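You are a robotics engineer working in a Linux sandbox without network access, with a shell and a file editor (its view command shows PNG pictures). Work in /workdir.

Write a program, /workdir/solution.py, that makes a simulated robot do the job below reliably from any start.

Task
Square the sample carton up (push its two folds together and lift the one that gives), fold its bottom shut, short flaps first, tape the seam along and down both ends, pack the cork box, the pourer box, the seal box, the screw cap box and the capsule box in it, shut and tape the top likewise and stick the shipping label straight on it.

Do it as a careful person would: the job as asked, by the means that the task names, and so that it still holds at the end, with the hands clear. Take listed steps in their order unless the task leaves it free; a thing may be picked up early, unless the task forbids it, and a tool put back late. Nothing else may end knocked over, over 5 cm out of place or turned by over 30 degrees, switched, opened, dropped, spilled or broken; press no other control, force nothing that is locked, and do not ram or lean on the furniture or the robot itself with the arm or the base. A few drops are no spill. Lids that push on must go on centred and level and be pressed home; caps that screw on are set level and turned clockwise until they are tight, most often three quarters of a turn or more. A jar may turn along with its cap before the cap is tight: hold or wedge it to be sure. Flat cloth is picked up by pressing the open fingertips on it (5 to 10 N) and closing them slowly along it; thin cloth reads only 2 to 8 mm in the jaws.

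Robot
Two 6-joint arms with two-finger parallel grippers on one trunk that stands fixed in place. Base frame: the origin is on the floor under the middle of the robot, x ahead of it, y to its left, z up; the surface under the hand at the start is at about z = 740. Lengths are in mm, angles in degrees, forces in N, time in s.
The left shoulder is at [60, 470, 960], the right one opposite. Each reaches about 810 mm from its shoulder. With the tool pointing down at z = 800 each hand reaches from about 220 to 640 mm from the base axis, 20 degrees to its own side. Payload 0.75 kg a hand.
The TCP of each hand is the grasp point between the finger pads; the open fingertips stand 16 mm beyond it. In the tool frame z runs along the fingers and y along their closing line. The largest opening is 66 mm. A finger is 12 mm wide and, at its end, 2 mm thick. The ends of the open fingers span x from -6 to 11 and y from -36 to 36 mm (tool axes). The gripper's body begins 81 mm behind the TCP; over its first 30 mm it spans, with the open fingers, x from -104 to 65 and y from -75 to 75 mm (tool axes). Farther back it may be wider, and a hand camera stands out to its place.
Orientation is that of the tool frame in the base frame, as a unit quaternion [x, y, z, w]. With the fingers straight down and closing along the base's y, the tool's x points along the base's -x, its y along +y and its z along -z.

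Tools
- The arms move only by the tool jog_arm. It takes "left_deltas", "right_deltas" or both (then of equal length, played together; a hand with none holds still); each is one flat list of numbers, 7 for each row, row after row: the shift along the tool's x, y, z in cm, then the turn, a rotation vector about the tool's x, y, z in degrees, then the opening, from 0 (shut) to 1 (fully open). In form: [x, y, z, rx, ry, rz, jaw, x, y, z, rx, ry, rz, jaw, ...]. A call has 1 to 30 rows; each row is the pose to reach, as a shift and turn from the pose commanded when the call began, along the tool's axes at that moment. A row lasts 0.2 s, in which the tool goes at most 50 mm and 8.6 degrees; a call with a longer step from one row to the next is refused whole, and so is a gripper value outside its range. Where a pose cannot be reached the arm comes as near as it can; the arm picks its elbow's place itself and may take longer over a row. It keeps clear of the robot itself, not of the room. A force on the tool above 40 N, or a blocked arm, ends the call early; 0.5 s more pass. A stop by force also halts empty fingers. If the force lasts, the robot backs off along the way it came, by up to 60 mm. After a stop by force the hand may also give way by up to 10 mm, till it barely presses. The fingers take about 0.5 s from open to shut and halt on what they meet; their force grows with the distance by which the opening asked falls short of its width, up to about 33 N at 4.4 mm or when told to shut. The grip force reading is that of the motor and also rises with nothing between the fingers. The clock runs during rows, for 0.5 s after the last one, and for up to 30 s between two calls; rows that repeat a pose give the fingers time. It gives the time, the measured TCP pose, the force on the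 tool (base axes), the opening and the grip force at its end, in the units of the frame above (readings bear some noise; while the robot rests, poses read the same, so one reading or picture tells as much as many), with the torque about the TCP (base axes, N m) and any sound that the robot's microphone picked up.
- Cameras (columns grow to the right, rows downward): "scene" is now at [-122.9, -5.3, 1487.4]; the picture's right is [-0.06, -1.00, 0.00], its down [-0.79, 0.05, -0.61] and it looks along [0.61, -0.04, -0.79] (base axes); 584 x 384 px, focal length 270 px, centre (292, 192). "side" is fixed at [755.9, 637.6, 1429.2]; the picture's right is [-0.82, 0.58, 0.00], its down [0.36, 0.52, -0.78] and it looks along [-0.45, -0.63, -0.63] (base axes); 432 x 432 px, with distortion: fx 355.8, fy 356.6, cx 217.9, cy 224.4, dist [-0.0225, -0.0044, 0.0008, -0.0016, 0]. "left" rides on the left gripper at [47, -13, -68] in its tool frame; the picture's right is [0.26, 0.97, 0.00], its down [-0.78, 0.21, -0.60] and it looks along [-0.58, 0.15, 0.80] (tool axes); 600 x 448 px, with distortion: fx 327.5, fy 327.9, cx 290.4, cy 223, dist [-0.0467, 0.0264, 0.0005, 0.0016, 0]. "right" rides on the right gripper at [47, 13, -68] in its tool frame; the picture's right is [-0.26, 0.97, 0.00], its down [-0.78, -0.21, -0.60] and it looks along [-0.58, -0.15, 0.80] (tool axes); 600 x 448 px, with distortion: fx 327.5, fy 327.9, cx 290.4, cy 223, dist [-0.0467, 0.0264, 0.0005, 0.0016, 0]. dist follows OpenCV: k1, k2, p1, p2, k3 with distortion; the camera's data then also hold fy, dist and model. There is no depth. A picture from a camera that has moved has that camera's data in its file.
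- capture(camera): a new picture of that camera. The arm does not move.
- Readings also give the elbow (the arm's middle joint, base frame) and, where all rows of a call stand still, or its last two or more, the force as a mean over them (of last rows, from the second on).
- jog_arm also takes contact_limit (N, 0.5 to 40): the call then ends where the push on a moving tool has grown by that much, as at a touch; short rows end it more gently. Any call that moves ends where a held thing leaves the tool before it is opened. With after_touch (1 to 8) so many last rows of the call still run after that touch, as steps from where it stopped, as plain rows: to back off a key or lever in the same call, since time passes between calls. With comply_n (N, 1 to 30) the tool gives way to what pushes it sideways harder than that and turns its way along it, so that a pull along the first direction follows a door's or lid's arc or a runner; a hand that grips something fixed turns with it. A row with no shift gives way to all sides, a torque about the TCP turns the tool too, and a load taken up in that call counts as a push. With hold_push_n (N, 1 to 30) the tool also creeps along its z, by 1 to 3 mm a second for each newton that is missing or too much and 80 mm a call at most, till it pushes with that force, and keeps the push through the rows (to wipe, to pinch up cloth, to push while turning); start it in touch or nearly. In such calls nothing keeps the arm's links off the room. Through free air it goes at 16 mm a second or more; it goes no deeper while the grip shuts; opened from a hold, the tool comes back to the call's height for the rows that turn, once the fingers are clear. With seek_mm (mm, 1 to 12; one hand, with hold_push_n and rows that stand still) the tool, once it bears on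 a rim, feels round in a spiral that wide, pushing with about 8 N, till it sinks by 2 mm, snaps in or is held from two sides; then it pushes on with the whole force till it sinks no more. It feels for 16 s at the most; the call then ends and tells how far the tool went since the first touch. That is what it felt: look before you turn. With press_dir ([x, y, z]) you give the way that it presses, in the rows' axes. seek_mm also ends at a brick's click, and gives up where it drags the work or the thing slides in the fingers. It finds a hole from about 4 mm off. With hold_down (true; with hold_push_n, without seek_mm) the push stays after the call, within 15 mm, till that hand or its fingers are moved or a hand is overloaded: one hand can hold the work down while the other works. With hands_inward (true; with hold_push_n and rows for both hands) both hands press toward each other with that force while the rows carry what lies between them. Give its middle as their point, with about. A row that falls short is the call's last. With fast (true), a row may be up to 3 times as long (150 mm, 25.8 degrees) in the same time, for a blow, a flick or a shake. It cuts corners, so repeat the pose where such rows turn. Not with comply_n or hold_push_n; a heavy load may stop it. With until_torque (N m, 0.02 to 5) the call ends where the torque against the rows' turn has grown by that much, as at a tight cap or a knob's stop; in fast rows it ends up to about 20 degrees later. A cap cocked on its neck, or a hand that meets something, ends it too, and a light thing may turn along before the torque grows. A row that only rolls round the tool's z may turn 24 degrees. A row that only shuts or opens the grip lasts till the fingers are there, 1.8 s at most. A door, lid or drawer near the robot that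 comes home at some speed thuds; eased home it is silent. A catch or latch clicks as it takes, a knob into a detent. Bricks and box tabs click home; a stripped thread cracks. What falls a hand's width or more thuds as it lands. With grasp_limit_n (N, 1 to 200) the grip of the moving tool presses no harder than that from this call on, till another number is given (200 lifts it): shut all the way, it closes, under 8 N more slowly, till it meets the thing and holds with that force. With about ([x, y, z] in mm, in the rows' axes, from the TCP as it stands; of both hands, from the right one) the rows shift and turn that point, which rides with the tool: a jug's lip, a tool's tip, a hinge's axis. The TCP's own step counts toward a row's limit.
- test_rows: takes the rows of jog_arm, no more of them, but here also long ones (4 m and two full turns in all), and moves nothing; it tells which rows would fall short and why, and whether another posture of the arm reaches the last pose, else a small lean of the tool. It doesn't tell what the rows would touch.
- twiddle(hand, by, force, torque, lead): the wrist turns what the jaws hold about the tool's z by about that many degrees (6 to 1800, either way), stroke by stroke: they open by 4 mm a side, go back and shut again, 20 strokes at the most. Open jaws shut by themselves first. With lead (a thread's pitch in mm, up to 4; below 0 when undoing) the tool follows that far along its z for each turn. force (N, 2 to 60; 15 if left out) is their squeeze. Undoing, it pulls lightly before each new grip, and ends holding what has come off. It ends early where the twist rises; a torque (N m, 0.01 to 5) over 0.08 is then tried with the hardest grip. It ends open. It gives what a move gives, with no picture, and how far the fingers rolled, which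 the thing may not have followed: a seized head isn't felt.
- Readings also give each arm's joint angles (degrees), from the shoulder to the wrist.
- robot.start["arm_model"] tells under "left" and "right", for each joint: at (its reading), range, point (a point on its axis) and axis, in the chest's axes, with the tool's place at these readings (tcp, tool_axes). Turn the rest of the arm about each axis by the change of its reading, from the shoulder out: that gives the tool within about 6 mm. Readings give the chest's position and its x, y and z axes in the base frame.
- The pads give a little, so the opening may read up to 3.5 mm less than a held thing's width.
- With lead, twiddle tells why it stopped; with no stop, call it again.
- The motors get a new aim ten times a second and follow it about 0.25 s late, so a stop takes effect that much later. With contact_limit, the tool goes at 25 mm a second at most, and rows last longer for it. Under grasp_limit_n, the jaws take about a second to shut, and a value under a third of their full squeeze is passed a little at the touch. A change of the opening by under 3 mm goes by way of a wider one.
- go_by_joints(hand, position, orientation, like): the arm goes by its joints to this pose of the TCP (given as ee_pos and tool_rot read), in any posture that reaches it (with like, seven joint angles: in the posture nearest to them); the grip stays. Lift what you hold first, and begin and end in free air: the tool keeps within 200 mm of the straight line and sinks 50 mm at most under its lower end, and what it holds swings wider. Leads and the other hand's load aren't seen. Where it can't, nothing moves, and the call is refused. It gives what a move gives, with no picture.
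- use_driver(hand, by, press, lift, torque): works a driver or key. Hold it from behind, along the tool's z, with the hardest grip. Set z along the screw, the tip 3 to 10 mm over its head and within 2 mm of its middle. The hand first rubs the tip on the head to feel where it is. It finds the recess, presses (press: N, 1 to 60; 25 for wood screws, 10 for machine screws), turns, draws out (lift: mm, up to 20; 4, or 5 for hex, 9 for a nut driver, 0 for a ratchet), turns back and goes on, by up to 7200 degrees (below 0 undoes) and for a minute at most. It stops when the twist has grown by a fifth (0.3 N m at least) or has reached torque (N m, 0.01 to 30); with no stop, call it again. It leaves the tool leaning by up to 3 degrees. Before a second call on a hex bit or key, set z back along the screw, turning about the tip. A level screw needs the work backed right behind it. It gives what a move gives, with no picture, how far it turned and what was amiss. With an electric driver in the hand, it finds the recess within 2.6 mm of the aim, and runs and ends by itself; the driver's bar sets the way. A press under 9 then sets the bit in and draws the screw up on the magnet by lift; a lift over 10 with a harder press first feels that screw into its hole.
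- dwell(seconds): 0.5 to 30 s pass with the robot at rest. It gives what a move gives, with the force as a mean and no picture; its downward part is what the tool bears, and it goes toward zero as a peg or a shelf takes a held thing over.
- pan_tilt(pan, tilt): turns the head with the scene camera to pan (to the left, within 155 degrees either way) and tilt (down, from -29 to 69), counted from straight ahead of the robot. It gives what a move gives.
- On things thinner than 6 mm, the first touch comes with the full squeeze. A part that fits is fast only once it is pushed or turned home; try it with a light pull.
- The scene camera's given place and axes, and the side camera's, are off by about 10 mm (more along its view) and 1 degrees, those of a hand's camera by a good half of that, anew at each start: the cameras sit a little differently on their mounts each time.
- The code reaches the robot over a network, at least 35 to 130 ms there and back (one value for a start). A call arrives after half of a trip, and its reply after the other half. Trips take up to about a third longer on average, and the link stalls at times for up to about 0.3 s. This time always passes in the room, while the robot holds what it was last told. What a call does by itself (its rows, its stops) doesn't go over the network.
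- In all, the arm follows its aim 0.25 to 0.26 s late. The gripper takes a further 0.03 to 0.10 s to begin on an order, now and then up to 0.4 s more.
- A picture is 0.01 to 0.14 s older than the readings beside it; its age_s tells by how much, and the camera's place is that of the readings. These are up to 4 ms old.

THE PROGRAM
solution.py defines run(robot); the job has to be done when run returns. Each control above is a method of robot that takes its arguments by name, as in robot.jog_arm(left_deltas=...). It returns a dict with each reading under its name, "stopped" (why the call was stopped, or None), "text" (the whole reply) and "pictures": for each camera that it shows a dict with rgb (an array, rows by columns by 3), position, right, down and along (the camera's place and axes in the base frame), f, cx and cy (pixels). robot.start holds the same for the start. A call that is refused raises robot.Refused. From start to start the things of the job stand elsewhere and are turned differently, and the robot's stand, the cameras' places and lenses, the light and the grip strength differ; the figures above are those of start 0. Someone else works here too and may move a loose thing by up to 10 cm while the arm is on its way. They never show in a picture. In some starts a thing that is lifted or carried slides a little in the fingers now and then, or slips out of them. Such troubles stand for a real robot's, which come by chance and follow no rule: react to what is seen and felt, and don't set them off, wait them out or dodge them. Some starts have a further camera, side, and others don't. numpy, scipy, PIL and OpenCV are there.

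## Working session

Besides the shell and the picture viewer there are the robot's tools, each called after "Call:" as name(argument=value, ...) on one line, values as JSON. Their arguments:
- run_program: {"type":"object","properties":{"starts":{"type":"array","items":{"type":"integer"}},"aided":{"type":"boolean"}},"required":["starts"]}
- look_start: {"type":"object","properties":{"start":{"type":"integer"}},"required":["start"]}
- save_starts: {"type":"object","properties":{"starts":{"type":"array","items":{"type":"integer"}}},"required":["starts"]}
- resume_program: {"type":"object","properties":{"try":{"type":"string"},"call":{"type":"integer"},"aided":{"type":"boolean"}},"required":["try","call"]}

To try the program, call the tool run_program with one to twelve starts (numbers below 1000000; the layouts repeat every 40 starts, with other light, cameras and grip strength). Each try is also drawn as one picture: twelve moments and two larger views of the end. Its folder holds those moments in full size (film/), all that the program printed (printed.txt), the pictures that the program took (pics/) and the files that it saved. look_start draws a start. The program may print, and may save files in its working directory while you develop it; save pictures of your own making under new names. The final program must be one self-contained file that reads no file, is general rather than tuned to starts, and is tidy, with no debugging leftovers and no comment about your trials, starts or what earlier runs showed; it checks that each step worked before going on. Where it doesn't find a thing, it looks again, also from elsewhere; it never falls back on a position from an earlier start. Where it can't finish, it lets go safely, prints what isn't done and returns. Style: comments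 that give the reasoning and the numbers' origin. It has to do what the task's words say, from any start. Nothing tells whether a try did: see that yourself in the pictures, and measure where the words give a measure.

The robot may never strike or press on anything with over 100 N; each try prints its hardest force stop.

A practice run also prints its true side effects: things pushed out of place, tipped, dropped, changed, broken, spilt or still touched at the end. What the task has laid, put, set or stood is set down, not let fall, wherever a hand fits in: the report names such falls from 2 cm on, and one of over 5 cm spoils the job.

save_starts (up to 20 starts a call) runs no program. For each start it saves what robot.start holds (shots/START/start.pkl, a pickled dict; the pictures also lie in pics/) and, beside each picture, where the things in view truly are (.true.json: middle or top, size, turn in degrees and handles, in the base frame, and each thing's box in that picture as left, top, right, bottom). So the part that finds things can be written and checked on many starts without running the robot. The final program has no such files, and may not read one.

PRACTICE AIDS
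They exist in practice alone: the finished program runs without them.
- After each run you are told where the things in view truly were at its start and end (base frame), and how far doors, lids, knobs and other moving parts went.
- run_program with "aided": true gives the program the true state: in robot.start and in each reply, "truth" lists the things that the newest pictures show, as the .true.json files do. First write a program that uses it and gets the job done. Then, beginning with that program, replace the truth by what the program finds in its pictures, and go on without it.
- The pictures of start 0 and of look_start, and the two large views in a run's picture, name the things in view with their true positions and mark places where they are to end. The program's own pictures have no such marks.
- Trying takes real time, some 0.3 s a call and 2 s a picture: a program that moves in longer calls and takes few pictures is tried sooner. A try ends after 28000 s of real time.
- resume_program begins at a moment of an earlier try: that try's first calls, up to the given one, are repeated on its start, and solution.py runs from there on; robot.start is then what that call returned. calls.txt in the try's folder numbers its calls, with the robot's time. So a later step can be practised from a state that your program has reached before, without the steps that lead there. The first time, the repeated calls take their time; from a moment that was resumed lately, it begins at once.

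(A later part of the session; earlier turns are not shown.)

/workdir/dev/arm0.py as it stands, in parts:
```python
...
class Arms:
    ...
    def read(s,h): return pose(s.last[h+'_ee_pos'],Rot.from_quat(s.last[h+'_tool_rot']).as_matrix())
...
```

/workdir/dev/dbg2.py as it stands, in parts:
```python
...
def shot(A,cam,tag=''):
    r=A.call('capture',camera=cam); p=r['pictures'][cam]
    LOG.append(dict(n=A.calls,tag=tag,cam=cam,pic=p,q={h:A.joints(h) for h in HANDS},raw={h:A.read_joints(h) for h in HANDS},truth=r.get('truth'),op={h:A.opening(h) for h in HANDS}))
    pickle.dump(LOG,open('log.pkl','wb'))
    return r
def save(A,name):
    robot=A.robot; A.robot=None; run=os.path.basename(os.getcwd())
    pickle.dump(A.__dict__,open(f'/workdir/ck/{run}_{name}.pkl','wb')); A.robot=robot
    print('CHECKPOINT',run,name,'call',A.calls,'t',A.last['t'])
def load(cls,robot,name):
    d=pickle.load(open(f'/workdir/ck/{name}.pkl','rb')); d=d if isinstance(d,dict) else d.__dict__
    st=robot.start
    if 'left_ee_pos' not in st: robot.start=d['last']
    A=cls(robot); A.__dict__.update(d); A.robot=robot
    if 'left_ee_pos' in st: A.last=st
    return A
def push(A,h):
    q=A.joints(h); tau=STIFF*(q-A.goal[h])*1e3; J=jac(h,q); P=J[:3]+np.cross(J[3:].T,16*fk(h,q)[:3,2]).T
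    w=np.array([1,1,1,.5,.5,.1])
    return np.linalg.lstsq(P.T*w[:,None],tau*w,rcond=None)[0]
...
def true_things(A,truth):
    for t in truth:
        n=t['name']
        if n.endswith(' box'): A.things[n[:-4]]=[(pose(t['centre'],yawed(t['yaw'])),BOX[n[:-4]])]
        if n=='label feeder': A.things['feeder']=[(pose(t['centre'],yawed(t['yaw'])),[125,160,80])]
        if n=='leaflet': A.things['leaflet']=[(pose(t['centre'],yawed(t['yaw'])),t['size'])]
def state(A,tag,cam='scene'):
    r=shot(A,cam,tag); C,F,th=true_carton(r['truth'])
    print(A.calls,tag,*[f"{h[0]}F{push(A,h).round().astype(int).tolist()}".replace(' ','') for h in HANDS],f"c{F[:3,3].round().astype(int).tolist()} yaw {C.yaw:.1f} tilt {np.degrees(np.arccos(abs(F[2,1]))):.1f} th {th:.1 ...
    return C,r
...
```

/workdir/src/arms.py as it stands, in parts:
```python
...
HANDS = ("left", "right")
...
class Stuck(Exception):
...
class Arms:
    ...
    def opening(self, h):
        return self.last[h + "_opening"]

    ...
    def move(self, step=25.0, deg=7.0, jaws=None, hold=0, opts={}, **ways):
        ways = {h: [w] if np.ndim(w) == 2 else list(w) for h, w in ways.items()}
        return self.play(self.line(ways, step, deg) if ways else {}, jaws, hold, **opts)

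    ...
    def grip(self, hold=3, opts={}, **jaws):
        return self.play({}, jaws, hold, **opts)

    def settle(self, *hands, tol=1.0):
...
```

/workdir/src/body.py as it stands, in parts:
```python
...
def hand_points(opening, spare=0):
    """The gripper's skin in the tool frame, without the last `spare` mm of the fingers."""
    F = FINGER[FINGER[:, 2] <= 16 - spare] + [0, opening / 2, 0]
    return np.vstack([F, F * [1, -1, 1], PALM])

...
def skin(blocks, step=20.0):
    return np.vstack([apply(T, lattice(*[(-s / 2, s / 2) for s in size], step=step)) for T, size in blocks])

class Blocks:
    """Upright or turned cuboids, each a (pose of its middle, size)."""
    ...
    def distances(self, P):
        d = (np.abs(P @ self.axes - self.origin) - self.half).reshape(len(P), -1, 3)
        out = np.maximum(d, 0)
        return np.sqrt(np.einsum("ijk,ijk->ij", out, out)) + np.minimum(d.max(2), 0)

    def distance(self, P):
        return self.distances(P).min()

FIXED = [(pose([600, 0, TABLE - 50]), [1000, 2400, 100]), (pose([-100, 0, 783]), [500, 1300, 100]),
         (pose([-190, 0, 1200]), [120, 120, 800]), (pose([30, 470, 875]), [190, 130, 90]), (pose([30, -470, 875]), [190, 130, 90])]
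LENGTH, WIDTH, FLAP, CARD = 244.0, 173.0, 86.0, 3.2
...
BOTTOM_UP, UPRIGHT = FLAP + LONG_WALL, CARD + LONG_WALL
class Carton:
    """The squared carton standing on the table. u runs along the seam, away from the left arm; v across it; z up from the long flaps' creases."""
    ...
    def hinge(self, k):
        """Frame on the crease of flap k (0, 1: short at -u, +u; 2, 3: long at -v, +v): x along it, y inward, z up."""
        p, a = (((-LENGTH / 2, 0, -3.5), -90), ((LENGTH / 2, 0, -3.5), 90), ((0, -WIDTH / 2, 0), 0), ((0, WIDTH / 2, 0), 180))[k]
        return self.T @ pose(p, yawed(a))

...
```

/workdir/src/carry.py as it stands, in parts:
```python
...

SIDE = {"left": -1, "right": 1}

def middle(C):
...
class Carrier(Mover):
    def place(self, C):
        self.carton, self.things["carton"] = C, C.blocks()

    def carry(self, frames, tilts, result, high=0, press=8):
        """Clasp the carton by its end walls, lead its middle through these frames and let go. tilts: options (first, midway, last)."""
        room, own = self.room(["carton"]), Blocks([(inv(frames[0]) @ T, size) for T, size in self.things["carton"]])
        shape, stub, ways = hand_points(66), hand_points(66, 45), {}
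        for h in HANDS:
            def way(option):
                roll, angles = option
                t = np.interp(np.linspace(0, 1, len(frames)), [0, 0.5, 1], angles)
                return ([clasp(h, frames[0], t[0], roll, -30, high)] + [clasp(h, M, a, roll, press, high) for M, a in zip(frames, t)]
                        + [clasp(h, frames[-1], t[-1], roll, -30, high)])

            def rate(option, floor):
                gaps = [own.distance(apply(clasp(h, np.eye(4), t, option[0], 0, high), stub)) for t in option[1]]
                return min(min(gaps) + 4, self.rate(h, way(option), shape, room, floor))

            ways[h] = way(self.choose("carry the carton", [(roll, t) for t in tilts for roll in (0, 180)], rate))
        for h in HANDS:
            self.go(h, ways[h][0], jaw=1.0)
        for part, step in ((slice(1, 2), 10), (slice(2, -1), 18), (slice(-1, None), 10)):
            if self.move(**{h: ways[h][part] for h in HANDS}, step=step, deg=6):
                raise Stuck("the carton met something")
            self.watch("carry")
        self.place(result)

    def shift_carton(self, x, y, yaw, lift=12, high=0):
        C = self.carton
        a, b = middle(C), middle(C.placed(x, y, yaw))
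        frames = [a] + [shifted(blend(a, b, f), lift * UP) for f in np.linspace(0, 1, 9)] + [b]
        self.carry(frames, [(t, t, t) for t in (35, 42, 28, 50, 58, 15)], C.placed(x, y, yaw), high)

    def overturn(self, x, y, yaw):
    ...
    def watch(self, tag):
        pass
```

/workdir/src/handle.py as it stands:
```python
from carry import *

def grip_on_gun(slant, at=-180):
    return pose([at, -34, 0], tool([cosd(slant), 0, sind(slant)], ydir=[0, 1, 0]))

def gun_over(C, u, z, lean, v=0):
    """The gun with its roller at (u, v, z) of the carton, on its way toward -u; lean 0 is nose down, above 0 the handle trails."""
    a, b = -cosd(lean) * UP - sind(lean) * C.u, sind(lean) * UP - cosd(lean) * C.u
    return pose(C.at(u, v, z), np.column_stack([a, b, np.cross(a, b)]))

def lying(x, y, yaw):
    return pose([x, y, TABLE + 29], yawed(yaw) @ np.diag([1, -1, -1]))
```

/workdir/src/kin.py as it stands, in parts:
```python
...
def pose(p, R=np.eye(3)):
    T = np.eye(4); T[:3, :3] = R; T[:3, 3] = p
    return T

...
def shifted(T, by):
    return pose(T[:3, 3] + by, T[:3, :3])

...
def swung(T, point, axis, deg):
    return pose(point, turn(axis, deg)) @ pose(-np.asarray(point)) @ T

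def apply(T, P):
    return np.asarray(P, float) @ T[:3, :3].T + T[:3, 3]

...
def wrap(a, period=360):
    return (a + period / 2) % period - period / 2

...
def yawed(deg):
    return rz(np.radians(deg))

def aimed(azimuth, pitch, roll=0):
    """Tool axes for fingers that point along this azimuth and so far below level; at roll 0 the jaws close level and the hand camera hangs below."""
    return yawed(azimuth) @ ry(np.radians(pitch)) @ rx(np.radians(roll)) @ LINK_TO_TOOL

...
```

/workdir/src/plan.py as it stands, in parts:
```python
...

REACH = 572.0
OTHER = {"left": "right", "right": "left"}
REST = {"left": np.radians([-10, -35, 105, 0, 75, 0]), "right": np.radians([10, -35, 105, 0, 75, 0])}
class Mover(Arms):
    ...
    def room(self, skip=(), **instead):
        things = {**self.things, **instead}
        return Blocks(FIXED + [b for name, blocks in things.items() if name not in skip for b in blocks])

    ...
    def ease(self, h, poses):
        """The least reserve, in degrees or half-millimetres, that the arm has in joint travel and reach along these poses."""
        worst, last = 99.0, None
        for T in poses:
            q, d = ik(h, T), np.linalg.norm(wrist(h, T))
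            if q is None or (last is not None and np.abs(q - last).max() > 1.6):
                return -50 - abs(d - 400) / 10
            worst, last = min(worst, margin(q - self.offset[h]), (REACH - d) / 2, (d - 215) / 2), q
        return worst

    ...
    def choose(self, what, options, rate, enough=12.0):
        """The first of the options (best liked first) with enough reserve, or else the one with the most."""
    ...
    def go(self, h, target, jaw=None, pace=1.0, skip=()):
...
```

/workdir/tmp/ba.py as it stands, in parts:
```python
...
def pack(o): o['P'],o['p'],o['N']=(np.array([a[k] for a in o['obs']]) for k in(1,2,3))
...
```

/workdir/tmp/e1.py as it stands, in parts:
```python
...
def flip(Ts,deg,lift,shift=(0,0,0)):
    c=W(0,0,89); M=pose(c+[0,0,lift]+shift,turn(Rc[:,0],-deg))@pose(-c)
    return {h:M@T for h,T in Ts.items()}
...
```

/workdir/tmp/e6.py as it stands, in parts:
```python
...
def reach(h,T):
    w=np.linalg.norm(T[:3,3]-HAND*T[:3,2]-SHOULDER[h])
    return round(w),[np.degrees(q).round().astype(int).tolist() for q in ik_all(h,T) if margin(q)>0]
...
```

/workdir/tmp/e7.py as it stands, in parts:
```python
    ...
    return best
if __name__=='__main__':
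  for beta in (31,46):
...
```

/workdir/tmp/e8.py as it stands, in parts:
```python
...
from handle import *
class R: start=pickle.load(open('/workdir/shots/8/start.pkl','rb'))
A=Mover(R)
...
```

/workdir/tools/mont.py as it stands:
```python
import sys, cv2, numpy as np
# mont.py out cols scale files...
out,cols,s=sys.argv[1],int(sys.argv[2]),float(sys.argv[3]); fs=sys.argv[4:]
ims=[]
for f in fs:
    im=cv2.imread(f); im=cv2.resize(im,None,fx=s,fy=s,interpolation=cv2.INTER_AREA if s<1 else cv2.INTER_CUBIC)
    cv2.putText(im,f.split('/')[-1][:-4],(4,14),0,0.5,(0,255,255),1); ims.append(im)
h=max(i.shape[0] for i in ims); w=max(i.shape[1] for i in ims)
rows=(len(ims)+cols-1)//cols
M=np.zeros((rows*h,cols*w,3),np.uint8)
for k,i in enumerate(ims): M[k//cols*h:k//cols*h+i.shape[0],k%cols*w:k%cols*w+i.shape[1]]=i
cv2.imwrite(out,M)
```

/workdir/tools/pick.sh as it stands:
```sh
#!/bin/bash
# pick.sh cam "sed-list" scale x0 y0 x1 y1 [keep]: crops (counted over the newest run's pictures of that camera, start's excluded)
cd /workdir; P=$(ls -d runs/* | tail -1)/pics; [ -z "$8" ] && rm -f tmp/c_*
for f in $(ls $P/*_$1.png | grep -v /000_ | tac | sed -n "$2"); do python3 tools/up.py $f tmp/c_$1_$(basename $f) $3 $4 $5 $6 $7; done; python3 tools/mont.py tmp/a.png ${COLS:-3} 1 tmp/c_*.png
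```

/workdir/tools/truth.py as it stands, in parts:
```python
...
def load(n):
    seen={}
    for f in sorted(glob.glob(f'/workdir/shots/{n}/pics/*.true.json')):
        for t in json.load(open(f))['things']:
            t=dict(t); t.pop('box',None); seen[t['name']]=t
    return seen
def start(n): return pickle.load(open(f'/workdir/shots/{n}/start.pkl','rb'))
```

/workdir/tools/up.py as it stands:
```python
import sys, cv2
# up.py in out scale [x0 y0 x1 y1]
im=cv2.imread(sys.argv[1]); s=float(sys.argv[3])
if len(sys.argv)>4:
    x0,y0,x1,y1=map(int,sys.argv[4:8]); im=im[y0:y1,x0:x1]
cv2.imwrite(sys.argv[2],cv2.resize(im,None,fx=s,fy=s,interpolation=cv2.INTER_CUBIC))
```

View /workdir/tmp/a.png

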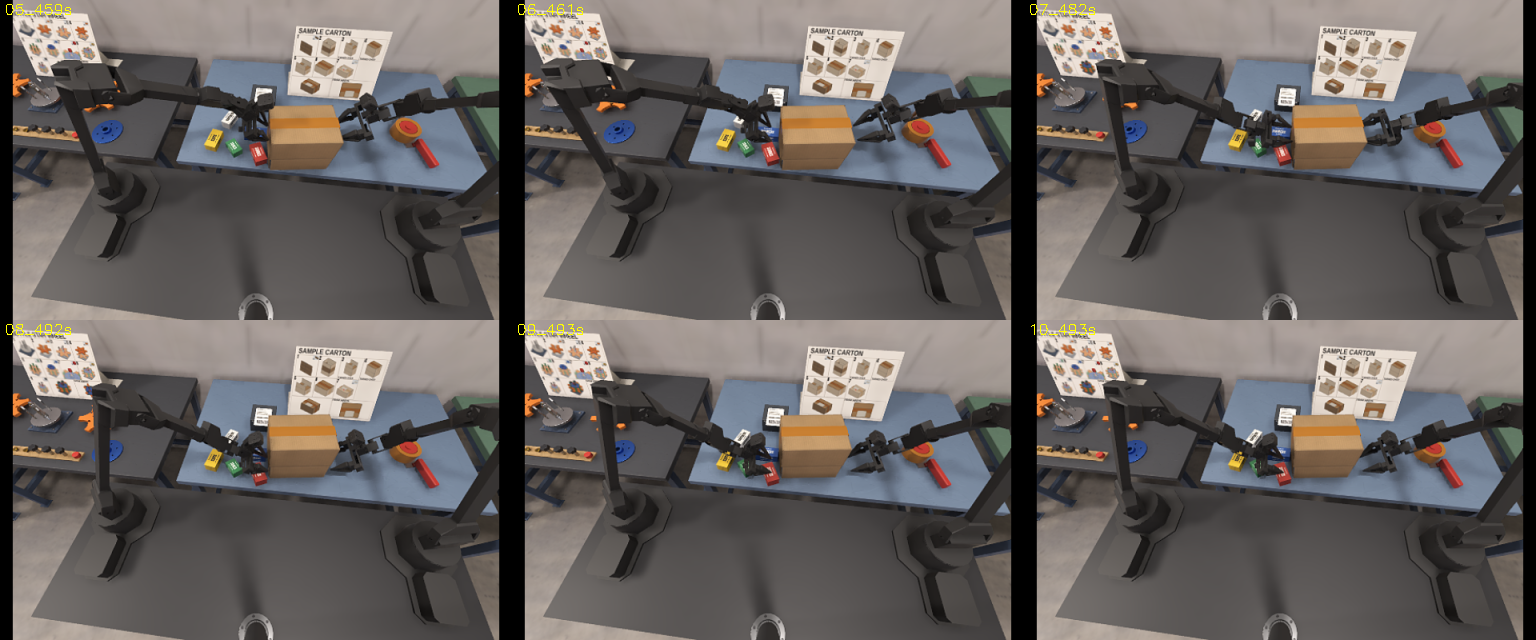

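```bash
cd /workdir && python3 - <<'E'
s=open('src/carry.py').read()
s=s.replace('''def carry(self, frames, tilts, result, high=0, press=8):''','''def carry(self, frames, tilts, result, high=0, press=14):''')
s=s.replace('''        shape, stub, ways = hand_points(66), hand_points(66, 45), {}
        for h in HANDS:
''','''        ways = {}
        for h in HANDS:
            shape, stub = hand_points(66 * CLASP[h]), hand_points(66 * CLASP[h], 45)

''')
s=s.replace("self.go(h, ways[h][0], jaw=1.0)","self.go(h, ways[h][0], jaw=CLASP[h])")
s=s.replace('SIDE = {"left": -1, "right": 1}','SIDE = {"left": -1, "right": 1}\nCLASP = {"left": 1.0, "right": 0.25}')
s=s.replace("(slice(2, -1), 18), (slice(-1, None), 10)):","(slice(2, 7), 18), (slice(7, 12), 18), (slice(12, -1), 18), (slice(-1, None), 10)):")
open('src/carry.py','w').write(s)
E
cat > solution.py <<'E'
import sys; sys.path[:0]=['/workdir/dev']
from dbg2 import *
from handle import *
def run(robot):
    A=load(Carrier,robot,'044_start8_shifted'); A.calls=369
    Carrier.watch=lambda A,tag: state(A,tag)
    A.overturn(360,-110,-82); C,r=state(A,'flipped'); A.place(C); shot(A,'side')
    del Carrier.watch
    save(A,'end')
E
```

```text
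(no output)
```

Call:
resume_program(try="044_start8", call=369, aided=true)

```text
start 8: the program ran to its end; ended at 495 s after 16 calls; force stops 0; side effects: none; picture: runs/045_start8/film.png
truly, at the start (base frame, mm): sample carton middle [445.0, -165.0, 742.0], turned -90.0 degrees; cork box middle [326.0, 32.0, 759.0], turned -162.0 degrees; sample carton inside top [400.0, -165.0, 828.0], turned -90.0 degrees; pourer box middle [420.0, 50.0, 760.0], turned -93.0 degrees; seal box middle [342.0, 160.0, 757.0], turned -141.0 degrees; screw cap box middle [372.0, 253.0, 758.0], turned -11.0 degrees; capsule box middle [498.0, 204.0, 760.0], turned -21.0 degrees; shipping label middle [605.0, 60.0, 815.0], turned -90.0 degrees; sample carton left bottom flap middle [355.0, -130.0, 749.0], turned to 0.0 degrees (shut 90.0, open 0.0); sample carton front bottom flap middle [351.0, -165.0, 742.0], turned to 0.0 degrees (shut 90.0, open 0.0); sample carton left wall middle [445.0, -130.0, 749.0], turned to 2.0 degrees (shut 90.0, open 0.0); sample carton left top flap middle [535.0, -130.0, 749.0], turned to 0.0 degrees (shut 90.0, open 0.0); sample carton back bottom flap middle [351.0, -335.0, 752.0], turned to 0.0 degrees (shut 90.0, open 0.0); sample carton front top flap middle [539.0, -165.0, 742.0], turned to 0.0 degrees (shut 90.0, open 0.0); sample carton back wall middle [445.0, -335.0, 752.0], turned to 178.0 degrees (shut 90.0, open 0.0); sample carton right bottom flap middle [355.0, -370.0, 745.0], turned to -0.0 degrees (shut 90.0, open 0.0)
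truly, at the end (base frame, mm): sample carton middle [449.0, -97.0, 794.0], turned -83.0 degrees; cork box middle [322.0, 53.0, 759.0], turned -155.0 degrees; pourer box middle [424.0, 78.0, 760.0], turned -90.0 degrees; seal box middle [342.0, 160.0, 757.0], turned -141.0 degrees; screw cap box middle [372.0, 253.0, 758.0], turned -11.0 degrees; capsule box middle [498.0, 204.0, 760.0], turned -21.0 degrees; shipping label middle [605.0, 60.0, 815.0], turned -90.0 degrees; sample carton right wall middle [378.0, -230.0, 793.0], turned to 89.6 degrees (shut 90.0, open 0.0); sample carton left wall middle [347.0, 12.0, 793.0], turned to 89.6 degrees (shut 90.0, open 0.0); sample carton right top flap middle [378.0, -230.0, 883.0], turned to -0.0 degrees (shut 90.0, open 0.0); sample carton left top flap middle [346.0, 12.0, 883.0], turned to 0.1 degrees (shut 90.0, open 0.0); sample carton right bottom flap middle [373.0, -187.0, 746.0], turned to 89.7 degrees (shut 90.0, open 0.0); sample carton left bottom flap middle [353.0, -31.0, 746.0], turned to 89.7 degrees (shut 90.0, open 0.0); sample carton back bottom flap middle [320.0, -115.0, 742.0], turned to 90.0 degrees (shut 90.0, open 0.0); sample carton back wall middle [277.0, -121.0, 792.0], turned to 90.4 degrees (shut 90.0, open 0.0); sample carton front bottom flap middle [406.0, -103.0, 742.0], turned to 89.5 degrees (shut 90.0, open 0.0)
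truly, parts that move: sample carton left bottom flap turns from 90 (shut) to 0 (open) degrees: 0 at the start, 0 to 89.9 on the way, 89.7 at the end; sample carton front bottom flap turns from 90 (shut) to 0 (open) degrees: 0 at the start, 0 to 89.5 on the way, 89.5 at the end; sample carton left wall turns from 90 (shut) to 0 (open) degrees: 2 at the start, 2 to 89.6 on the way, 89.6 at the end; sample carton left top flap turns from 90 (shut) to 0 (open) degrees: 0 at the start, 0 to 0.1 on the way, 0.1 at the end; sample carton back bottom flap turns from 90 (shut) to 0 (open) degrees: 0 at the start, 0 to 90.2 on the way, 90 at the end; sample carton front top flap turns from 90 (shut) to 0 (open) degrees: 0 at the start, 0 to 0 on the way, 0 at the end; sample carton back wall turns from 90 (shut) to 0 (open) degrees: 178 at the start, 90.4 to 178 on the way, 90.4 at the end; sample carton right bottom flap turns from 90 (shut) to 0 (open) degrees: -0 at the start, -0 to 89.9 on the way, 89.7 at the end
  plan carry the carton (180, (25, 0, -38)) 17.6
  plan carry the carton (180, (25, 0, -38)) 32.3
375 carry lF[0,8,2] rF[0,-13,1] c[372, -109, 876] yaw -81.7 tilt 0.1 th 89.6 [90, 90, 90, 90]
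377 carry lF[3,3,-1] rF[1,-11,-1] c[374, -109, 918] yaw -82.5 tilt 38.9 th 89.6 [90, 90, 90, 90]
379 carry lF[1,6,-1] rF[-1,-12,0] c[370, -109, 919] yaw -83.4 tilt 88.2 th 89.6 [90, 90, 90, 90]
381 carry lF[1,5,2] rF[-1,-12,5] c[366, -111, 793] yaw -81.9 tilt 0.2 th 89.6 [0, 0, 0, 0]
383 carry lF[2,-2,-2] rF[-1,0,1] c[363, -109, 793] yaw -82.6 tilt 0.5 th 89.6 [0, 0, 0, 0]
384 flipped lF[2,-2,-2] rF[-1,0,1] c[363, -109, 793] yaw -82.6 tilt 0.5 th 89.6 [0, 0, 0, 0]
CHECKPOINT 045_start8 end call 385 t 494.2
```

```bash
cd /workdir && tools/pick.sh scene 1,6p 1.5 150 50 450 250
```

```text
(no output)
```

View /workdir/tmp/a.png

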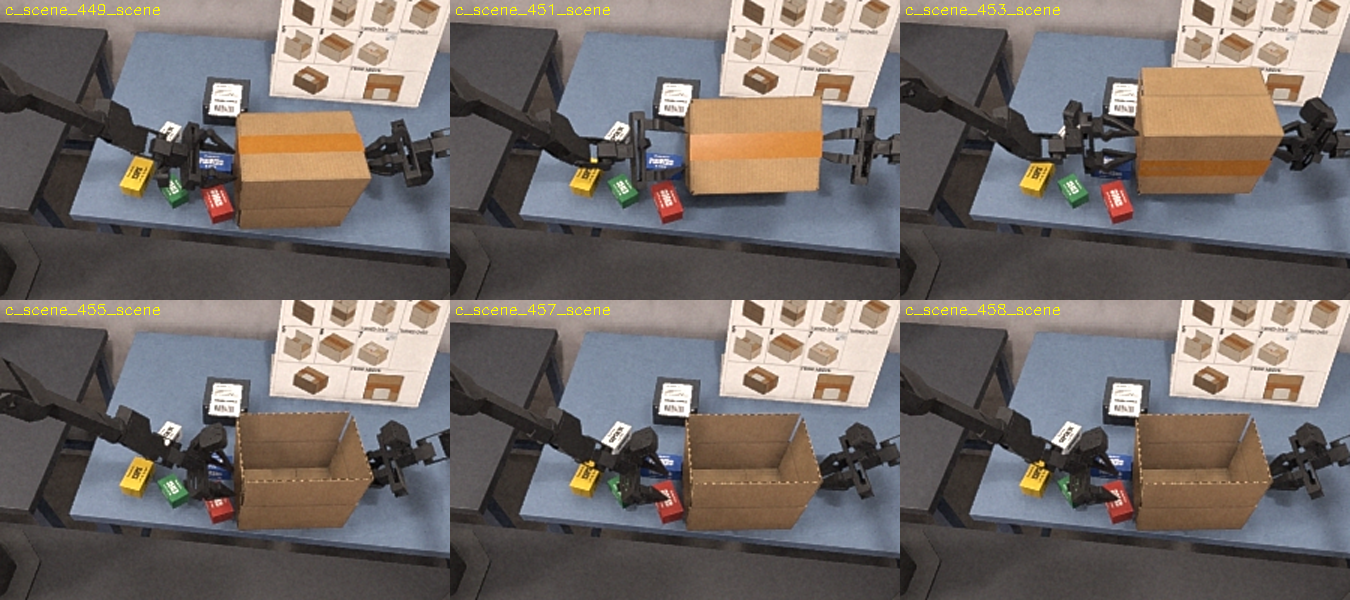

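```bash
cd /workdir
cat > tmp/dist.py <<'E'
import sys,json,glob; sys.path[:0]=['/workdir/dev']
from dbg2 import *
import cv2
def truth(n):
    out={}
    for f in glob.glob(f'/workdir/shots/{n}/pics/*.true.json'):
        for t in json.load(open(f))['things']: out.setdefault(t['name'],t)
    return out
if __name__=='__main__':
    im=np.full((760,1300,3),255,np.uint8); px=lambda P:np.c_[520-P[:,1],860-P[:,0]].astype(np.int32)
    def rect(c,yaw,L,W,col,th=1): cv2.polylines(im,[px(apply(pose([*c[:2],0],yawed(yaw)),[[L/2,W/2,0],[L/2,-W/2,0],[-L/2,-W/2,0],[-L/2,W/2,0]]))],True,col,th)
    for n in range(40):
        t=truth(n)
        for k,v in t.items():
            if k.endswith(' box'): rect(v['centre'],v['yaw'],*v['size'][:2],(0,0,200))
            if k=='label feeder': rect(v['centre'],v['yaw'],*v['size'][:2],(0,160,0))
            if k=='leaflet': rect(v['centre'],v['yaw'],*v['size'][:2],(200,0,200))
            if k=='red tape gun': rect(v['centre'],v['yaw'],*v['size'][:2],(0,160,255))
            if k=='sample carton': rect(np.array(v['centre'])+85*yawed(v['yaw'])[:,0],v['yaw'],410,272,(160,160,160))
        if n==0: print(t['leaflet'],t['label feeder'])
    rect((370,-160),-45,250,180,(255,0,0),2); rect((350,-60),-62,250,180,(255,0,0),2); rect((360,-130),-82,250,180,(255,128,0),2)
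    cv2.circle(im,(50,800),572,(0,0,0),1); cv2.circle(im,(990,800),572,(0,0,0),1)
    for x in range(100,900,100): cv2.putText(im,str(x),(0,860-x),0,.4,(0,0,0))
    for y in range(-700,500,100): cv2.putText(im,str(y),(520-y-10,750),0,.4,(0,0,0))
    cv2.imwrite('/workdir/tmp/a.png',im)
E
python3 tmp/dist.py
```

```text
{'name': 'leaflet', 'centre': [709.0, -293.0, 873.0], 'size': [420.0, 193.0, 265.0], 'yaw': -88.0, 'tilt': 0, 'foot_top_z': [740.0, 1005.0], 'box': [-10, 138, 113, 296]} {'name': 'label feeder', 'centre': [559.0, 160.0, 777.0], 'size': [120.0, 118.0, 75.0], 'yaw': -63.0, 'tilt': 0, 'foot_top_z': [740.0, 815.0], 'box': [133, 269, 206, 344]}
```

View /workdir/tmp/a.png

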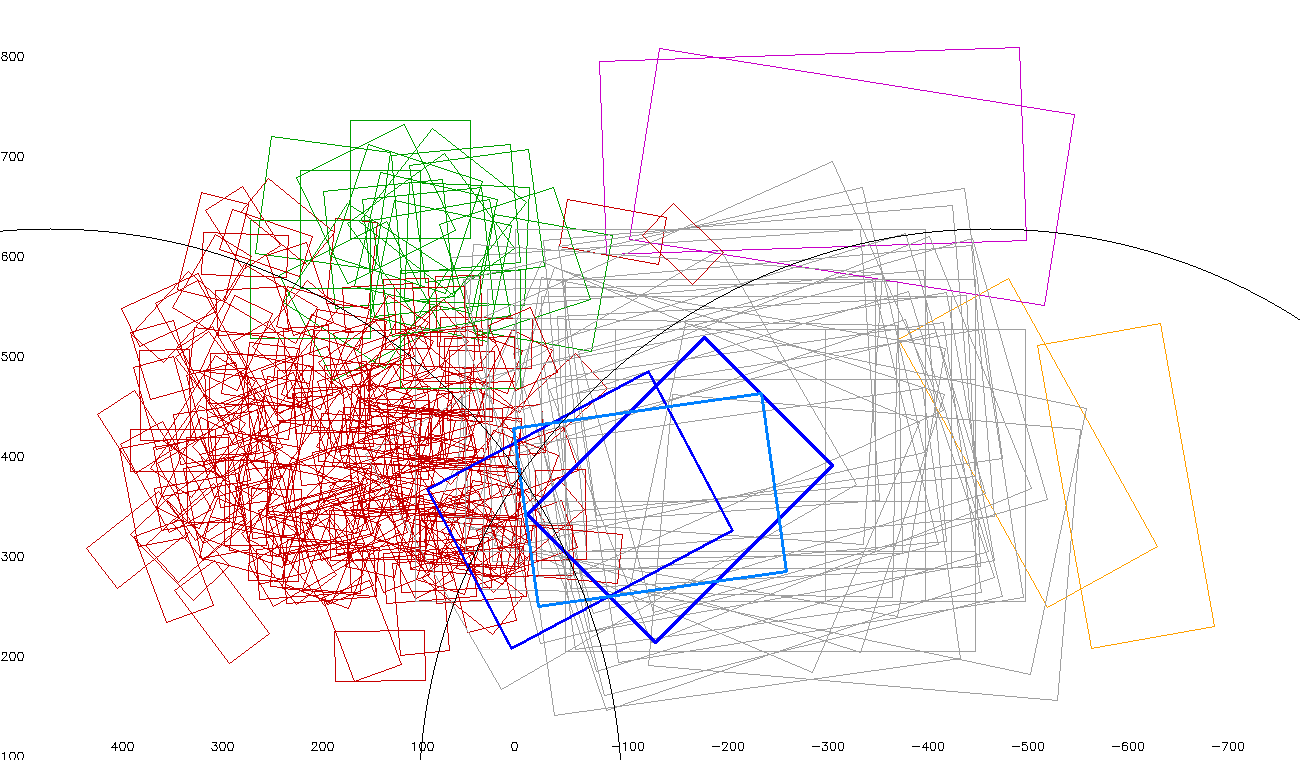

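```bash
cd /workdir && cat > src/pack.py <<'E'
from carry import *

BOXES = {"cork": (90, 50, 38), "pourer": (100, 48, 40), "seal": (70, 45, 34), "screw cap": (92, 50, 36), "capsule": (85, 42, 40)}
FLOOR = CARD + 3.5
# u of the middle, v of the edge that lands first, side toward which the box lies from that edge, and what it stands on.
SLOTS = {"cork": (55, -25, 1, None), "pourer": (55, -24, 1, "cork"), "seal": (-48, 28, 1, None),
         "screw cap": (-48, -6, -1, None), "capsule": (-48, -5, -1, "screw cap")}

def standing(name, x, y, yaw):
    return pose([x, y, TABLE + BOXES[name][2] / 2], yawed(yaw))

def grip_on_box(name, tilt, skew=0, depth=5):
    return pose([0, 0, BOXES[name][2] / 2 - depth], aimed(skew, 90 - tilt))

def in_slot(C, name, roll, reverse):
    (u, v, side, under), (_, width, height) = SLOTS[name], BOXES[name]
    edge = C.T @ pose([u, v, FLOOR + (BOXES[under][2] if under else 0) - C.rim], rx(np.radians(side * roll)))
    return edge @ pose([0, side * width / 2, height / 2], yawed(180 * reverse))

class Packer(Carrier):
    def put(self, name, B):
        self.boxes[name], self.things[name] = B, [(B, BOXES[name])]

    def pick_way(self, name, B, end, tilt, skew=0):
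        T = B @ pose([0, 0, 0], yawed(180 * end)) @ grip_on_box(name, tilt, skew)
        return [shifted(T, 55 * UP), shifted(T, 20 * UP), T]

    def slot_way(self, C, name, tilt, roll, reverse):
        T = in_slot(C, name, roll, reverse) @ grip_on_box(name, tilt)
        top = TABLE + UPRIGHT + FLAP + 65
        return [shifted(T, z * UP) for z in np.linspace(top - T[2, 3], 3, 9)]

    def slot_options(self, h, name, C, room):
        shape, rated = hand_points(BOXES[name][1] + 8), {}
        for tilt, reverse in product((0, 10, 22, 30, 36, -10), (0, 1)):
            for roll in (0, 5, 10, 14, 18, 22, 26, 30):
                value = self.rate(h, self.slot_way(C, name, tilt, roll, reverse)[::-1], shape, room, rated.get(tilt, (0,))[0])
                if value > rated.get(tilt, (0,))[0] + 0.5:
                    rated[tilt] = (value, roll, reverse)
        return rated
E
cat > tmp/e9.py <<'E'
import sys; sys.path[:0]=['/workdir/dev']
from dbg2 import *
from pack import *
class R: start=pickle.load(open('/workdir/shots/8/start.pkl','rb'))
A=Packer(R)
for P in ((350,-60,-62),(360,-40,-70),(350,-80,-60),(370,-40,-55)):
  A.boxes={}; A.things={}; C=Carton(*P,UPRIGHT); A.place(C); print(P)
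  for n in BOXES:
    for h in HANDS:
        t=time.time(); o=A.slot_options(h,n,C,A.room()); print('  ',n,h,{k:(round(v[0],1),*v[1:]) for k,v in o.items()},round(time.time()-t,1))
    A.put(n,in_slot(C,n,0,0))
E
python3 tmp/e9.py
```

```text
(350, -60, -62)
   cork left {} 0.0
   cork right {30: (4.1, 0, 0), 36: (1.8, 0, 0), -10: (7.5, 0, 1)} 0.1
   pourer left {} 0.0
   pourer right {10: (1.9, 0, 1), 22: (7.5, 0, 0), 30: (4.1, 0, 0), 36: (1.8, 0, 0), -10: (7.5, 0, 1)} 0.1
   seal left {} 0.0
   seal right {0: (6.0, 26, 0), -10: (7.4, 26, 0)} 0.0
   screw cap left {} 0.0
   screw cap right {0: (2.5, 5, 0), -10: (3.0, 5, 0)} 0.0
   capsule left {} 0.0
   capsule right {0: (3.2, 0, 0), 22: (4.0, 14, 1), 30: (4.4, 14, 1), 36: (3.2, 0, 1), -10: (3.2, 0, 0)} 0.0
(360, -40, -70)
   cork left {36: (3.1, 0, 0)} 0.0
   cork right {-10: (5.4, 0, 0)} 0.0
   pourer left {36: (3.1, 0, 0)} 0.0
   pourer right {10: (1.9, 0, 1), -10: (6.8, 0, 0)} 0.1
   seal left {} 0.0
   seal right {0: (6.0, 26, 0), -10: (7.4, 26, 0)} 0.0
   screw cap left {} 0.0
   screw cap right {} 0.0
   capsule left {} 0.0
   capsule right {22: (3.2, 0, 1), 30: (4.4, 14, 1), 36: (3.2, 0, 1), -10: (3.2, 0, 0)} 0.0
(350, -80, -60)
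   cork left {} 0.0
   cork right {30: (7.5, 0, 0), 36: (7.5, 0, 0), -10: (7.5, 0, 1)} 0.1
   pourer left {} 0.0
   pourer right {10: (1.9, 0, 1), 22: (7.5, 0, 0), 30: (7.5, 0, 0), 36: (7.5, 0, 0), -10: (7.5, 0, 1)} 0.1
   seal left {} 0.0
   seal right {0: (6.0, 26, 0), -10: (7.4, 26, 0)} 0.0
   screw cap left {} 0.0
   screw cap right {0: (3.2, 5, 0), -10: (3.0, 5, 0)} 0.0
   capsule left {} 0.0
   capsule right {0: (3.2, 0, 0), 22: (4.0, 14, 1), 30: (4.4, 14, 1), 36: (3.2, 0, 1), -10: (3.2, 0, 0)} 0.0
(370, -40, -55)
   cork left {36: (1.2, 0, 0)} 0.0
   cork right {-10: (5.4, 0, 0)} 0.1
   pourer left {36: (1.2, 0, 0)} 0.0
   pourer right {10: (1.9, 0, 1), -10: (6.8, 0, 0)} 0.1
   seal left {} 0.0
   seal right {0: (6.0, 26, 0), -10: (7.4, 26, 0)} 0.0
   screw cap left {} 0.0
   screw cap right {} 0.0
   capsule left {} 0.0
   capsule right {22: (3.2, 0, 1), 30: (3.2, 0, 1), 36: (3.2, 0, 1), -10: (3.2, 0, 0)} 0.0
```

```bash
cd /workdir && python3 - <<'E'
s=open('src/pack.py').read()
a=s.index('    def slot_way')
s=s[:a]+'''    def slot_way(self, h, C, name, tilt, roll, reverse, lean):
        """From the slot up to above the flaps; on the way the hand leans by `lean` toward its own end of the carton, which spares reach."""
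        T = shifted(in_slot(C, name, roll, reverse) @ grip_on_box(name, tilt), 3 * UP)
        rise = TABLE + UPRIGHT + FLAP + 55 + lean / 2 - T[2, 3]
        return [shifted(swung(T, T[:3, 3], C.v, SIDE[h] * lean * f), f * rise * UP - SIDE[h] * 1.6 * lean * f * C.u) for f in np.linspace(0, 1, 9)]

    def slot_options(self, h, name, C, room):
        """For each tilt of the grip, the best way into the box's slot: (reserve, way)."""
        hand, rated = hand_points(BOXES[name][1] + 8), {}
        for tilt, reverse, lean, roll in product((0, 10, 22, 30, 36, -10), (0, 1), (0, 12, 24, 36), (0, 5, 9, 13, 17, 22, 26, 30)):
            way, best = self.slot_way(h, C, name, tilt, roll, reverse, lean), rated.get(tilt, (0,))[0] + 0.4
            value = self.rate(h, way, hand, room, best)
            if value > best:
                box = skin([(inv(grip_on_box(name, tilt)), BOXES[name])], 35)
                value = min(value, *(room.distance(apply(T, box)) for T in way[1:]))
            if value > best:
                rated[tilt] = (value, way, roll, reverse, lean)
        return rated
'''
open('src/pack.py','w').write(s)
E
sed -i 's/\*v\[1:\]/*v[2:]/; s/for h in HANDS:/for h in HANDS[:1]:/' tmp/e9.py; python3 tmp/e9.py
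```

```text
(350, -60, -62)
   cork left {36: (3.0, 0, 0, 12)} 0.1
   pourer left {} 0.1
   seal left {0: (5.6, 26, 0, 24)} 0.2
   screw cap left {} 0.3
   capsule left {0: (3.7, 13, 0, 24)} 0.2
(360, -40, -70)
   cork left {30: (3.0, 0, 0, 12), 36: (4.8, 0, 0, 0)} 0.2
   pourer left {36: (4.8, 0, 0, 0)} 0.2
   seal left {0: (6.0, 26, 0, 12)} 0.2
   screw cap left {0: (0.5, 5, 0, 12)} 0.3
   capsule left {0: (3.7, 13, 0, 24)} 0.3
(350, -80, -60)
   cork left {} 0.1
   pourer left {} 0.1
   seal left {} 0.2
   screw cap left {} 0.2
   capsule left {} 0.2
(370, -40, -55)
   cork left {30: (2.6, 0, 0, 12), 36: (2.9, 0, 0, 0)} 0.1
   pourer left {36: (2.9, 0, 0, 0)} 0.2
   seal left {0: (6.0, 26, 0, 24)} 0.2
   screw cap left {} 0.3
   capsule left {0: (3.7, 13, 0, 24)} 0.2
```

```bash
cd /workdir && cat > tmp/e9.py <<'E'
import sys; sys.path[:0]=['/workdir/dev']
from dbg2 import *
from pack import *
class R: start=pickle.load(open('/workdir/shots/8/start.pkl','rb'))
A=Packer(R)
A.boxes={}; A.things={}; C=Carton(360,-40,-70,UPRIGHT); A.place(C)
for n in list(BOXES)[:3]: A.put(n,in_slot(C,n,0,0))
room=A.room(); n='screw cap'; hp=hand_points(58)
for roll in (0,5,9,13,17,22):
    out=[]
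    for T in A.slot_way('left',C,n,0,roll,0,0):
        d=room.distances(apply(T,hp)); i,j=np.unravel_index(d.argmin(),d.shape); out.append((round(d.min()),j,hp[i].round().astype(int).tolist()))
    print(roll,out[:1],out[3:5])
E
python3 tmp/e9.py
```

```text
0 [(-1, 9, [25, -56, -45])] [(-1, 10, [25, -56, -45]), (-1, 10, [25, -56, -45])]
5 [(6, 10, [-22, -76, -92])] [(6, 10, [0, -56, -45]), (7, 10, [0, -56, -45])]
9 [(0, 10, [22, -76, -92])] [(8, 10, [-22, -76, -68]), (15, 10, [-25, -56, -45])]
13 [(4, 10, [0, -76, -68])] [(9, 6, [65, 0, -64]), (18, 6, [65, 22, -64])]
17 [(7, 15, [-14, 42, -12])] [(8, 12, [-22, 76, -92]), (15, 12, [-22, 76, -68])]
22 [(0, 12, [-22, 76, -92])] [(-1, 12, [0, 76, -92]), (8, 12, [-22, 76, -68])]
```

```bash
cd /workdir && python3 - <<'E'
s=open('src/pack.py').read()
a=s.index('    def slot_options')
s=s[:a]+'''    def slot_options(self, h, name, C):
        """For each tilt of the grip, the best way into the box's slot: (reserve, way). The walls are taken thick, so no point slips through them."""
        walls = [(C.hinge(k) @ pose([0, -25, FLAP - 100]), [LENGTH + 100, 50, 200]) for k in range(4)]
        room = Blocks(FIXED + walls + [(in_slot(C, n, 0, 0), BOXES[n]) for n in list(BOXES)[:list(BOXES).index(name)]])
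        hand, rated = hand_points(BOXES[name][1] + 8), {}
        for tilt, reverse, lean, roll in product((0, 10, 22, 30, 36, -10), (0, 1), (0, 12, 24, 36), range(0, 33, 3)):
            way, best = self.slot_way(h, C, name, tilt, roll, reverse, lean), rated.get(tilt, (0,))[0] + 0.4
            value = self.rate(h, way, hand, room, best)
            if value > best:
                box = skin([(inv(grip_on_box(name, tilt)), BOXES[name])], 35)
                value = min(value, *(room.distance(apply(T, box)) for T in way[1:]))
            if value > best:
                rated[tilt] = (value, way, roll, reverse, lean)
        return rated

    def pick(self, h, name, way, g):
        width = BOXES[name][1]
        self.go(h, way[0], jaw=min(1.0, (width + 17) / 66))
        self.settle(h, tol=1.5)
        if self.move(**{h: way[1:]}, step=14):
            raise Stuck(f"the hand met something at the {name} box")
        self.grip(**{h: 0.0}, hold=4)
        self.watch("gripped")
        del self.things[name]
        self.held[h], self.load[h] = skin([(inv(g), BOXES[name])], 30), (BOX_WEIGHT, np.zeros(3))
        self.move(**{h: way[0]}, step=20)
        self.watch("lifted")

    def release(self, h, name, B, way):
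        """Lower the box along the way (given from its end), let go and come back."""
        self.go(h, way[-1])
        self.settle(h, tol=1.5)
        self.watch("over")
        stopped = self.move(**{h: way[-2::-1]}, step=22)
        self.watch("down")
        self.held[h], self.load[h] = np.zeros((0, 3)), None
        self.grip(**{h: (BOXES[name][1] + 8) / 66}, hold=2)
        self.move(**{h: way[1:]}, step=30)
        self.put(name, B)
        self.watch("free")
'''
s=s.replace("FLOOR = CARD + 3.5","FLOOR = CARD + 3.5\nBOX_WEIGHT = 1.0").replace('"seal": (-48, 28, 1, None)','"seal": (-48, 30, 1, None)')
open('src/pack.py','w').write(s)
s=open('src/plan.py').read()
s=s.replace("REACH = 572.0","REACH = 580.0").replace("(REACH - d) / 2,","(REACH - d) / 1.5,")
open('src/plan.py','w').write(s)
E
cat > tmp/e9.py <<'E'
import sys; sys.path[:0]=['/workdir/dev']
from dbg2 import *
from pack import *
class R: start=pickle.load(open('/workdir/shots/8/start.pkl','rb'))
A=Packer(R)
for P in ((350,-60,-62),(360,-40,-70),(340,-60,-68),(330,-70,-65),(350,-50,-80)):
  A.boxes={}; A.things={}; C=Carton(*P,UPRIGHT); A.place(C); print(P)
  for n in BOXES:
    for h in HANDS[:1]:
        t=time.time(); o=A.slot_options(h,n,C); print('  ',n,h,{k:(round(v[0],1),*v[2:]) for k,v in o.items()},round(time.time()-t,1))
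E
python3 tmp/e9.py
```

```text
(350, -60, -62)
   cork left {30: (3.0, 0, 0, 12), 36: (4.6, 0, 0, 0)} 0.2
   pourer left {36: (4.6, 0, 0, 0)} 0.2
   seal left {0: (6.0, 27, 0, 24)} 0.3
   screw cap left {} 0.3
   capsule left {0: (3.7, 12, 0, 24)} 0.3
(360, -40, -70)
   cork left {30: (3.0, 0, 0, 12), 36: (7.5, 0, 0, 0)} 0.2
   pourer left {36: (7.5, 0, 0, 0)} 0.2
   seal left {0: (6.0, 27, 0, 12), -10: (5.7, 27, 0, 36)} 0.3
   screw cap left {} 0.3
   capsule left {0: (4.2, 12, 0, 12)} 0.3
(340, -60, -68)
   cork left {30: (3.0, 0, 0, 12), 36: (7.4, 0, 0, 0)} 0.2
   pourer left {36: (7.4, 0, 0, 0)} 0.2
   seal left {0: (6.0, 27, 0, 12)} 0.3
   screw cap left {} 0.4
   capsule left {0: (3.7, 12, 0, 24)} 0.4
(330, -70, -65)
   cork left {30: (3.0, 0, 0, 12), 36: (4.9, 0, 0, 0)} 0.2
   pourer left {36: (4.9, 0, 0, 0)} 0.2
   seal left {0: (6.0, 27, 0, 24)} 0.3
   screw cap left {} 0.3
   capsule left {0: (3.7, 12, 0, 24)} 0.3
(350, -50, -80)
   cork left {30: (3.0, 0, 0, 12), 36: (7.5, 0, 0, 0)} 0.2
   pourer left {36: (7.5, 0, 0, 0)} 0.2
   seal left {0: (6.0, 27, 0, 0), -10: (5.7, 27, 0, 36)} 0.3
   screw cap left {} 0.3
   capsule left {0: (3.7, 12, 0, 24)} 0.3
```

```bash
cd /workdir && python3 - <<'E'
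s=open('src/pack.py').read()
s=s.replace('''        return [shifted(swung(T, T[:3, 3], C.v, SIDE[h] * lean * f), f * rise * UP - SIDE[h] * 1.6 * lean * f * C.u) for f in np.linspace(0, 1, 9)]''',
'''        leans = SIDE[h] * lean * np.array([0, 0, 0, 0, 0.15, 0.35, 0.55, 0.8, 1])
        return [shifted(swung(T, T[:3, 3], C.v, a), z * UP - 1.6 * a * C.u) for z, a in zip(np.linspace(0, rise, 9), leans)]''')
s=s.replace('(-48, -6, -1, None)','(-50, -6, -1, None)').replace('(-48, -5, -1, "screw cap")','(-49, -7, -1, "screw cap")').replace("(0, 10, 22, 30, 36, -10)","(0, 8, 26, 33, 40, -8)")
s+='''
    def packing_plan(self, h, name, B, C, room, slots):
        shape = hand_points(min(66, BOXES[name][1] + 17))
        options = [(end, tilt) for tilt in slots for end in (0, 1)]
        rated = [(min(2 * slots[o[1]][0] + 2, self.rate(h, self.pick_way(name, B, *o), shape, room)), o) for o in options]
        return max(rated, default=(-99, None))

    def pack(self, name):
        C, B, h = self.carton, self.boxes[name], "left"
        slots = self.slot_options(h, name, C)
        value, (end, tilt) = self.packing_plan(h, name, B, C, self.room([name]), slots)
        print("  pack", name, value, end, tilt, slots[tilt][0], slots[tilt][2:])
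        if value < -2:
            raise Stuck(f"no way to pack the {name} box")
        self.pick(h, name, self.pick_way(name, B, end, tilt), grip_on_box(name, tilt))
        self.release(h, name, in_slot(C, name, 0, 0), slots[tilt][1])

    def relocate(self, h, name, spots):
        B, room, shape = self.boxes[name], self.room([name]), hand_points(min(66, BOXES[name][1] + 17))
        grips = [(end, tilt) for tilt in (0, 15, -15, 30, -30, 45, -45, 55) for end in (0, 1)]
        end, tilt = self.choose("take the box", grips, lambda o, floor: self.rate(h, self.pick_way(name, B, *o), shape, room, floor), 8)
        targets = [(standing(name, *spot), e) for spot in spots for e in (0, 1)]
        S, e = self.choose("set the box down", targets, lambda o, floor: self.rate(h, self.pick_way(name, *o, tilt), shape, room, floor), 8)
        self.pick(h, name, self.pick_way(name, B, end, tilt), grip_on_box(name, tilt))
        self.release(h, name, S, [shifted(T, UP) for T in self.pick_way(name, S, e, tilt)[::-1]])
'''
open('src/pack.py','w').write(s)
s=open('src/carry.py').read()
s=s.replace("(slice(2, 7), 18), (slice(7, 12), 18), (slice(12, -1), 18), (slice(-1, None), 10)):","(slice(2, -1), 18), (slice(-1, None), 10)):")
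open('src/carry.py','w').write(s)
s=open('src/handle.py').read().replace("from carry import","from pack import")
open('src/handle.py','w').write(s)
E
python3 tmp/e9.py | head -18
cat >> dev/dbg2.py <<'E'
def true_boxes(A,truth):
    for t in truth:
        if t['name'].endswith(' box'): A.put(t['name'][:-4],pose(t['centre'],yawed(t['yaw'])))
def box_line(A,truth,names=None):
    C=A.carton; out=[]
    for t in truth:
        n=t['name'][:-4]
        if t['name'].endswith(' box') and (names is None or n in names): out.append(f"{n} {(apply(inv(C.T),t['centre'])+[0,0,C.rim]).round().astype(int).tolist()} y{wrap(t['yaw']-C.yaw,180):.0f} t{t['tilt']}")
    return '; '.join(out)
E
cat > solution.py <<'E'
import sys; sys.path[:0]=['/workdir/dev']
from dbg2 import *
from handle import *
def run(robot):
    A=load(Packer,robot,'045_start8_end'); A.calls=385; A.boxes={}
    for h in HANDS: A.go(h,REST[h])
    C,r=state(A,'start'); true_things(A,r['truth']); true_boxes(A,r['truth']); A.place(C)
    cur=[None]
    def watch(A,tag):
        if tag=='carry': return
        r=shot(A,'left'); print(A.calls,tag,A.opening('left'),push(A,'left').round(),box_line(A,r['truth'],cur))
    Packer.watch=watch
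    for n,spots in (('cork',[(290,330,y) for y in (0,-30,30,90)]),('pourer',[(470,310,y) for y in (-20,0,30,90)]),('seal',[(275,215,y) for y in (-45,0,30,90)])):
        cur[0]=n; A.relocate('left',n,spots)
    A.go('left',REST['left']); A.shift_carton(345,-45,-72,high=10)
    for h in HANDS: A.go(h,REST[h])
    C,r=state(A,'shifted'); A.place(C); true_boxes(A,r['truth']); save(A,'ready')
    for n in BOXES:
        cur[0]=n; A.pack(n)
    A.go('left',REST['left']); C,r=state(A,'end'); print(box_line(A,r['truth'])); save(A,'end')
E
```

```text
(350, -60, -62)
   cork left {33: (7.5, 0, 0, 12)} 0.2
   pourer left {33: (2.7, 0, 0, 12), 40: (7.5, 0, 0, 0)} 0.2
   seal left {0: (6.0, 27, 0, 24)} 0.3
   screw cap left {0: (4.0, 15, 0, 24)} 0.3
   capsule left {0: (4.5, 15, 0, 24)} 0.3
(360, -40, -70)
   cork left {26: (2.9, 0, 0, 12), 33: (7.5, 0, 0, 12), 40: (1.0, 3, 0, 0)} 0.2
   pourer left {26: (2.7, 0, 0, 12), 33: (5.1, 0, 0, 0), 40: (7.5, 0, 0, 0)} 0.2
   seal left {0: (6.0, 27, 0, 12), -8: (6.5, 27, 0, 24)} 0.3
   screw cap left {0: (4.0, 15, 0, 12)} 0.3
   capsule left {0: (4.5, 15, 0, 24)} 0.3
(340, -60, -68)
   cork left {33: (7.5, 0, 0, 12)} 0.2
   pourer left {33: (2.7, 0, 0, 12), 40: (7.5, 0, 0, 0)} 0.2
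   seal left {0: (6.0, 27, 0, 12)} 0.3
   screw cap left {0: (4.0, 15, 0, 24)} 0.3
   capsule left {0: (4.5, 15, 0, 24)} 0.3
```

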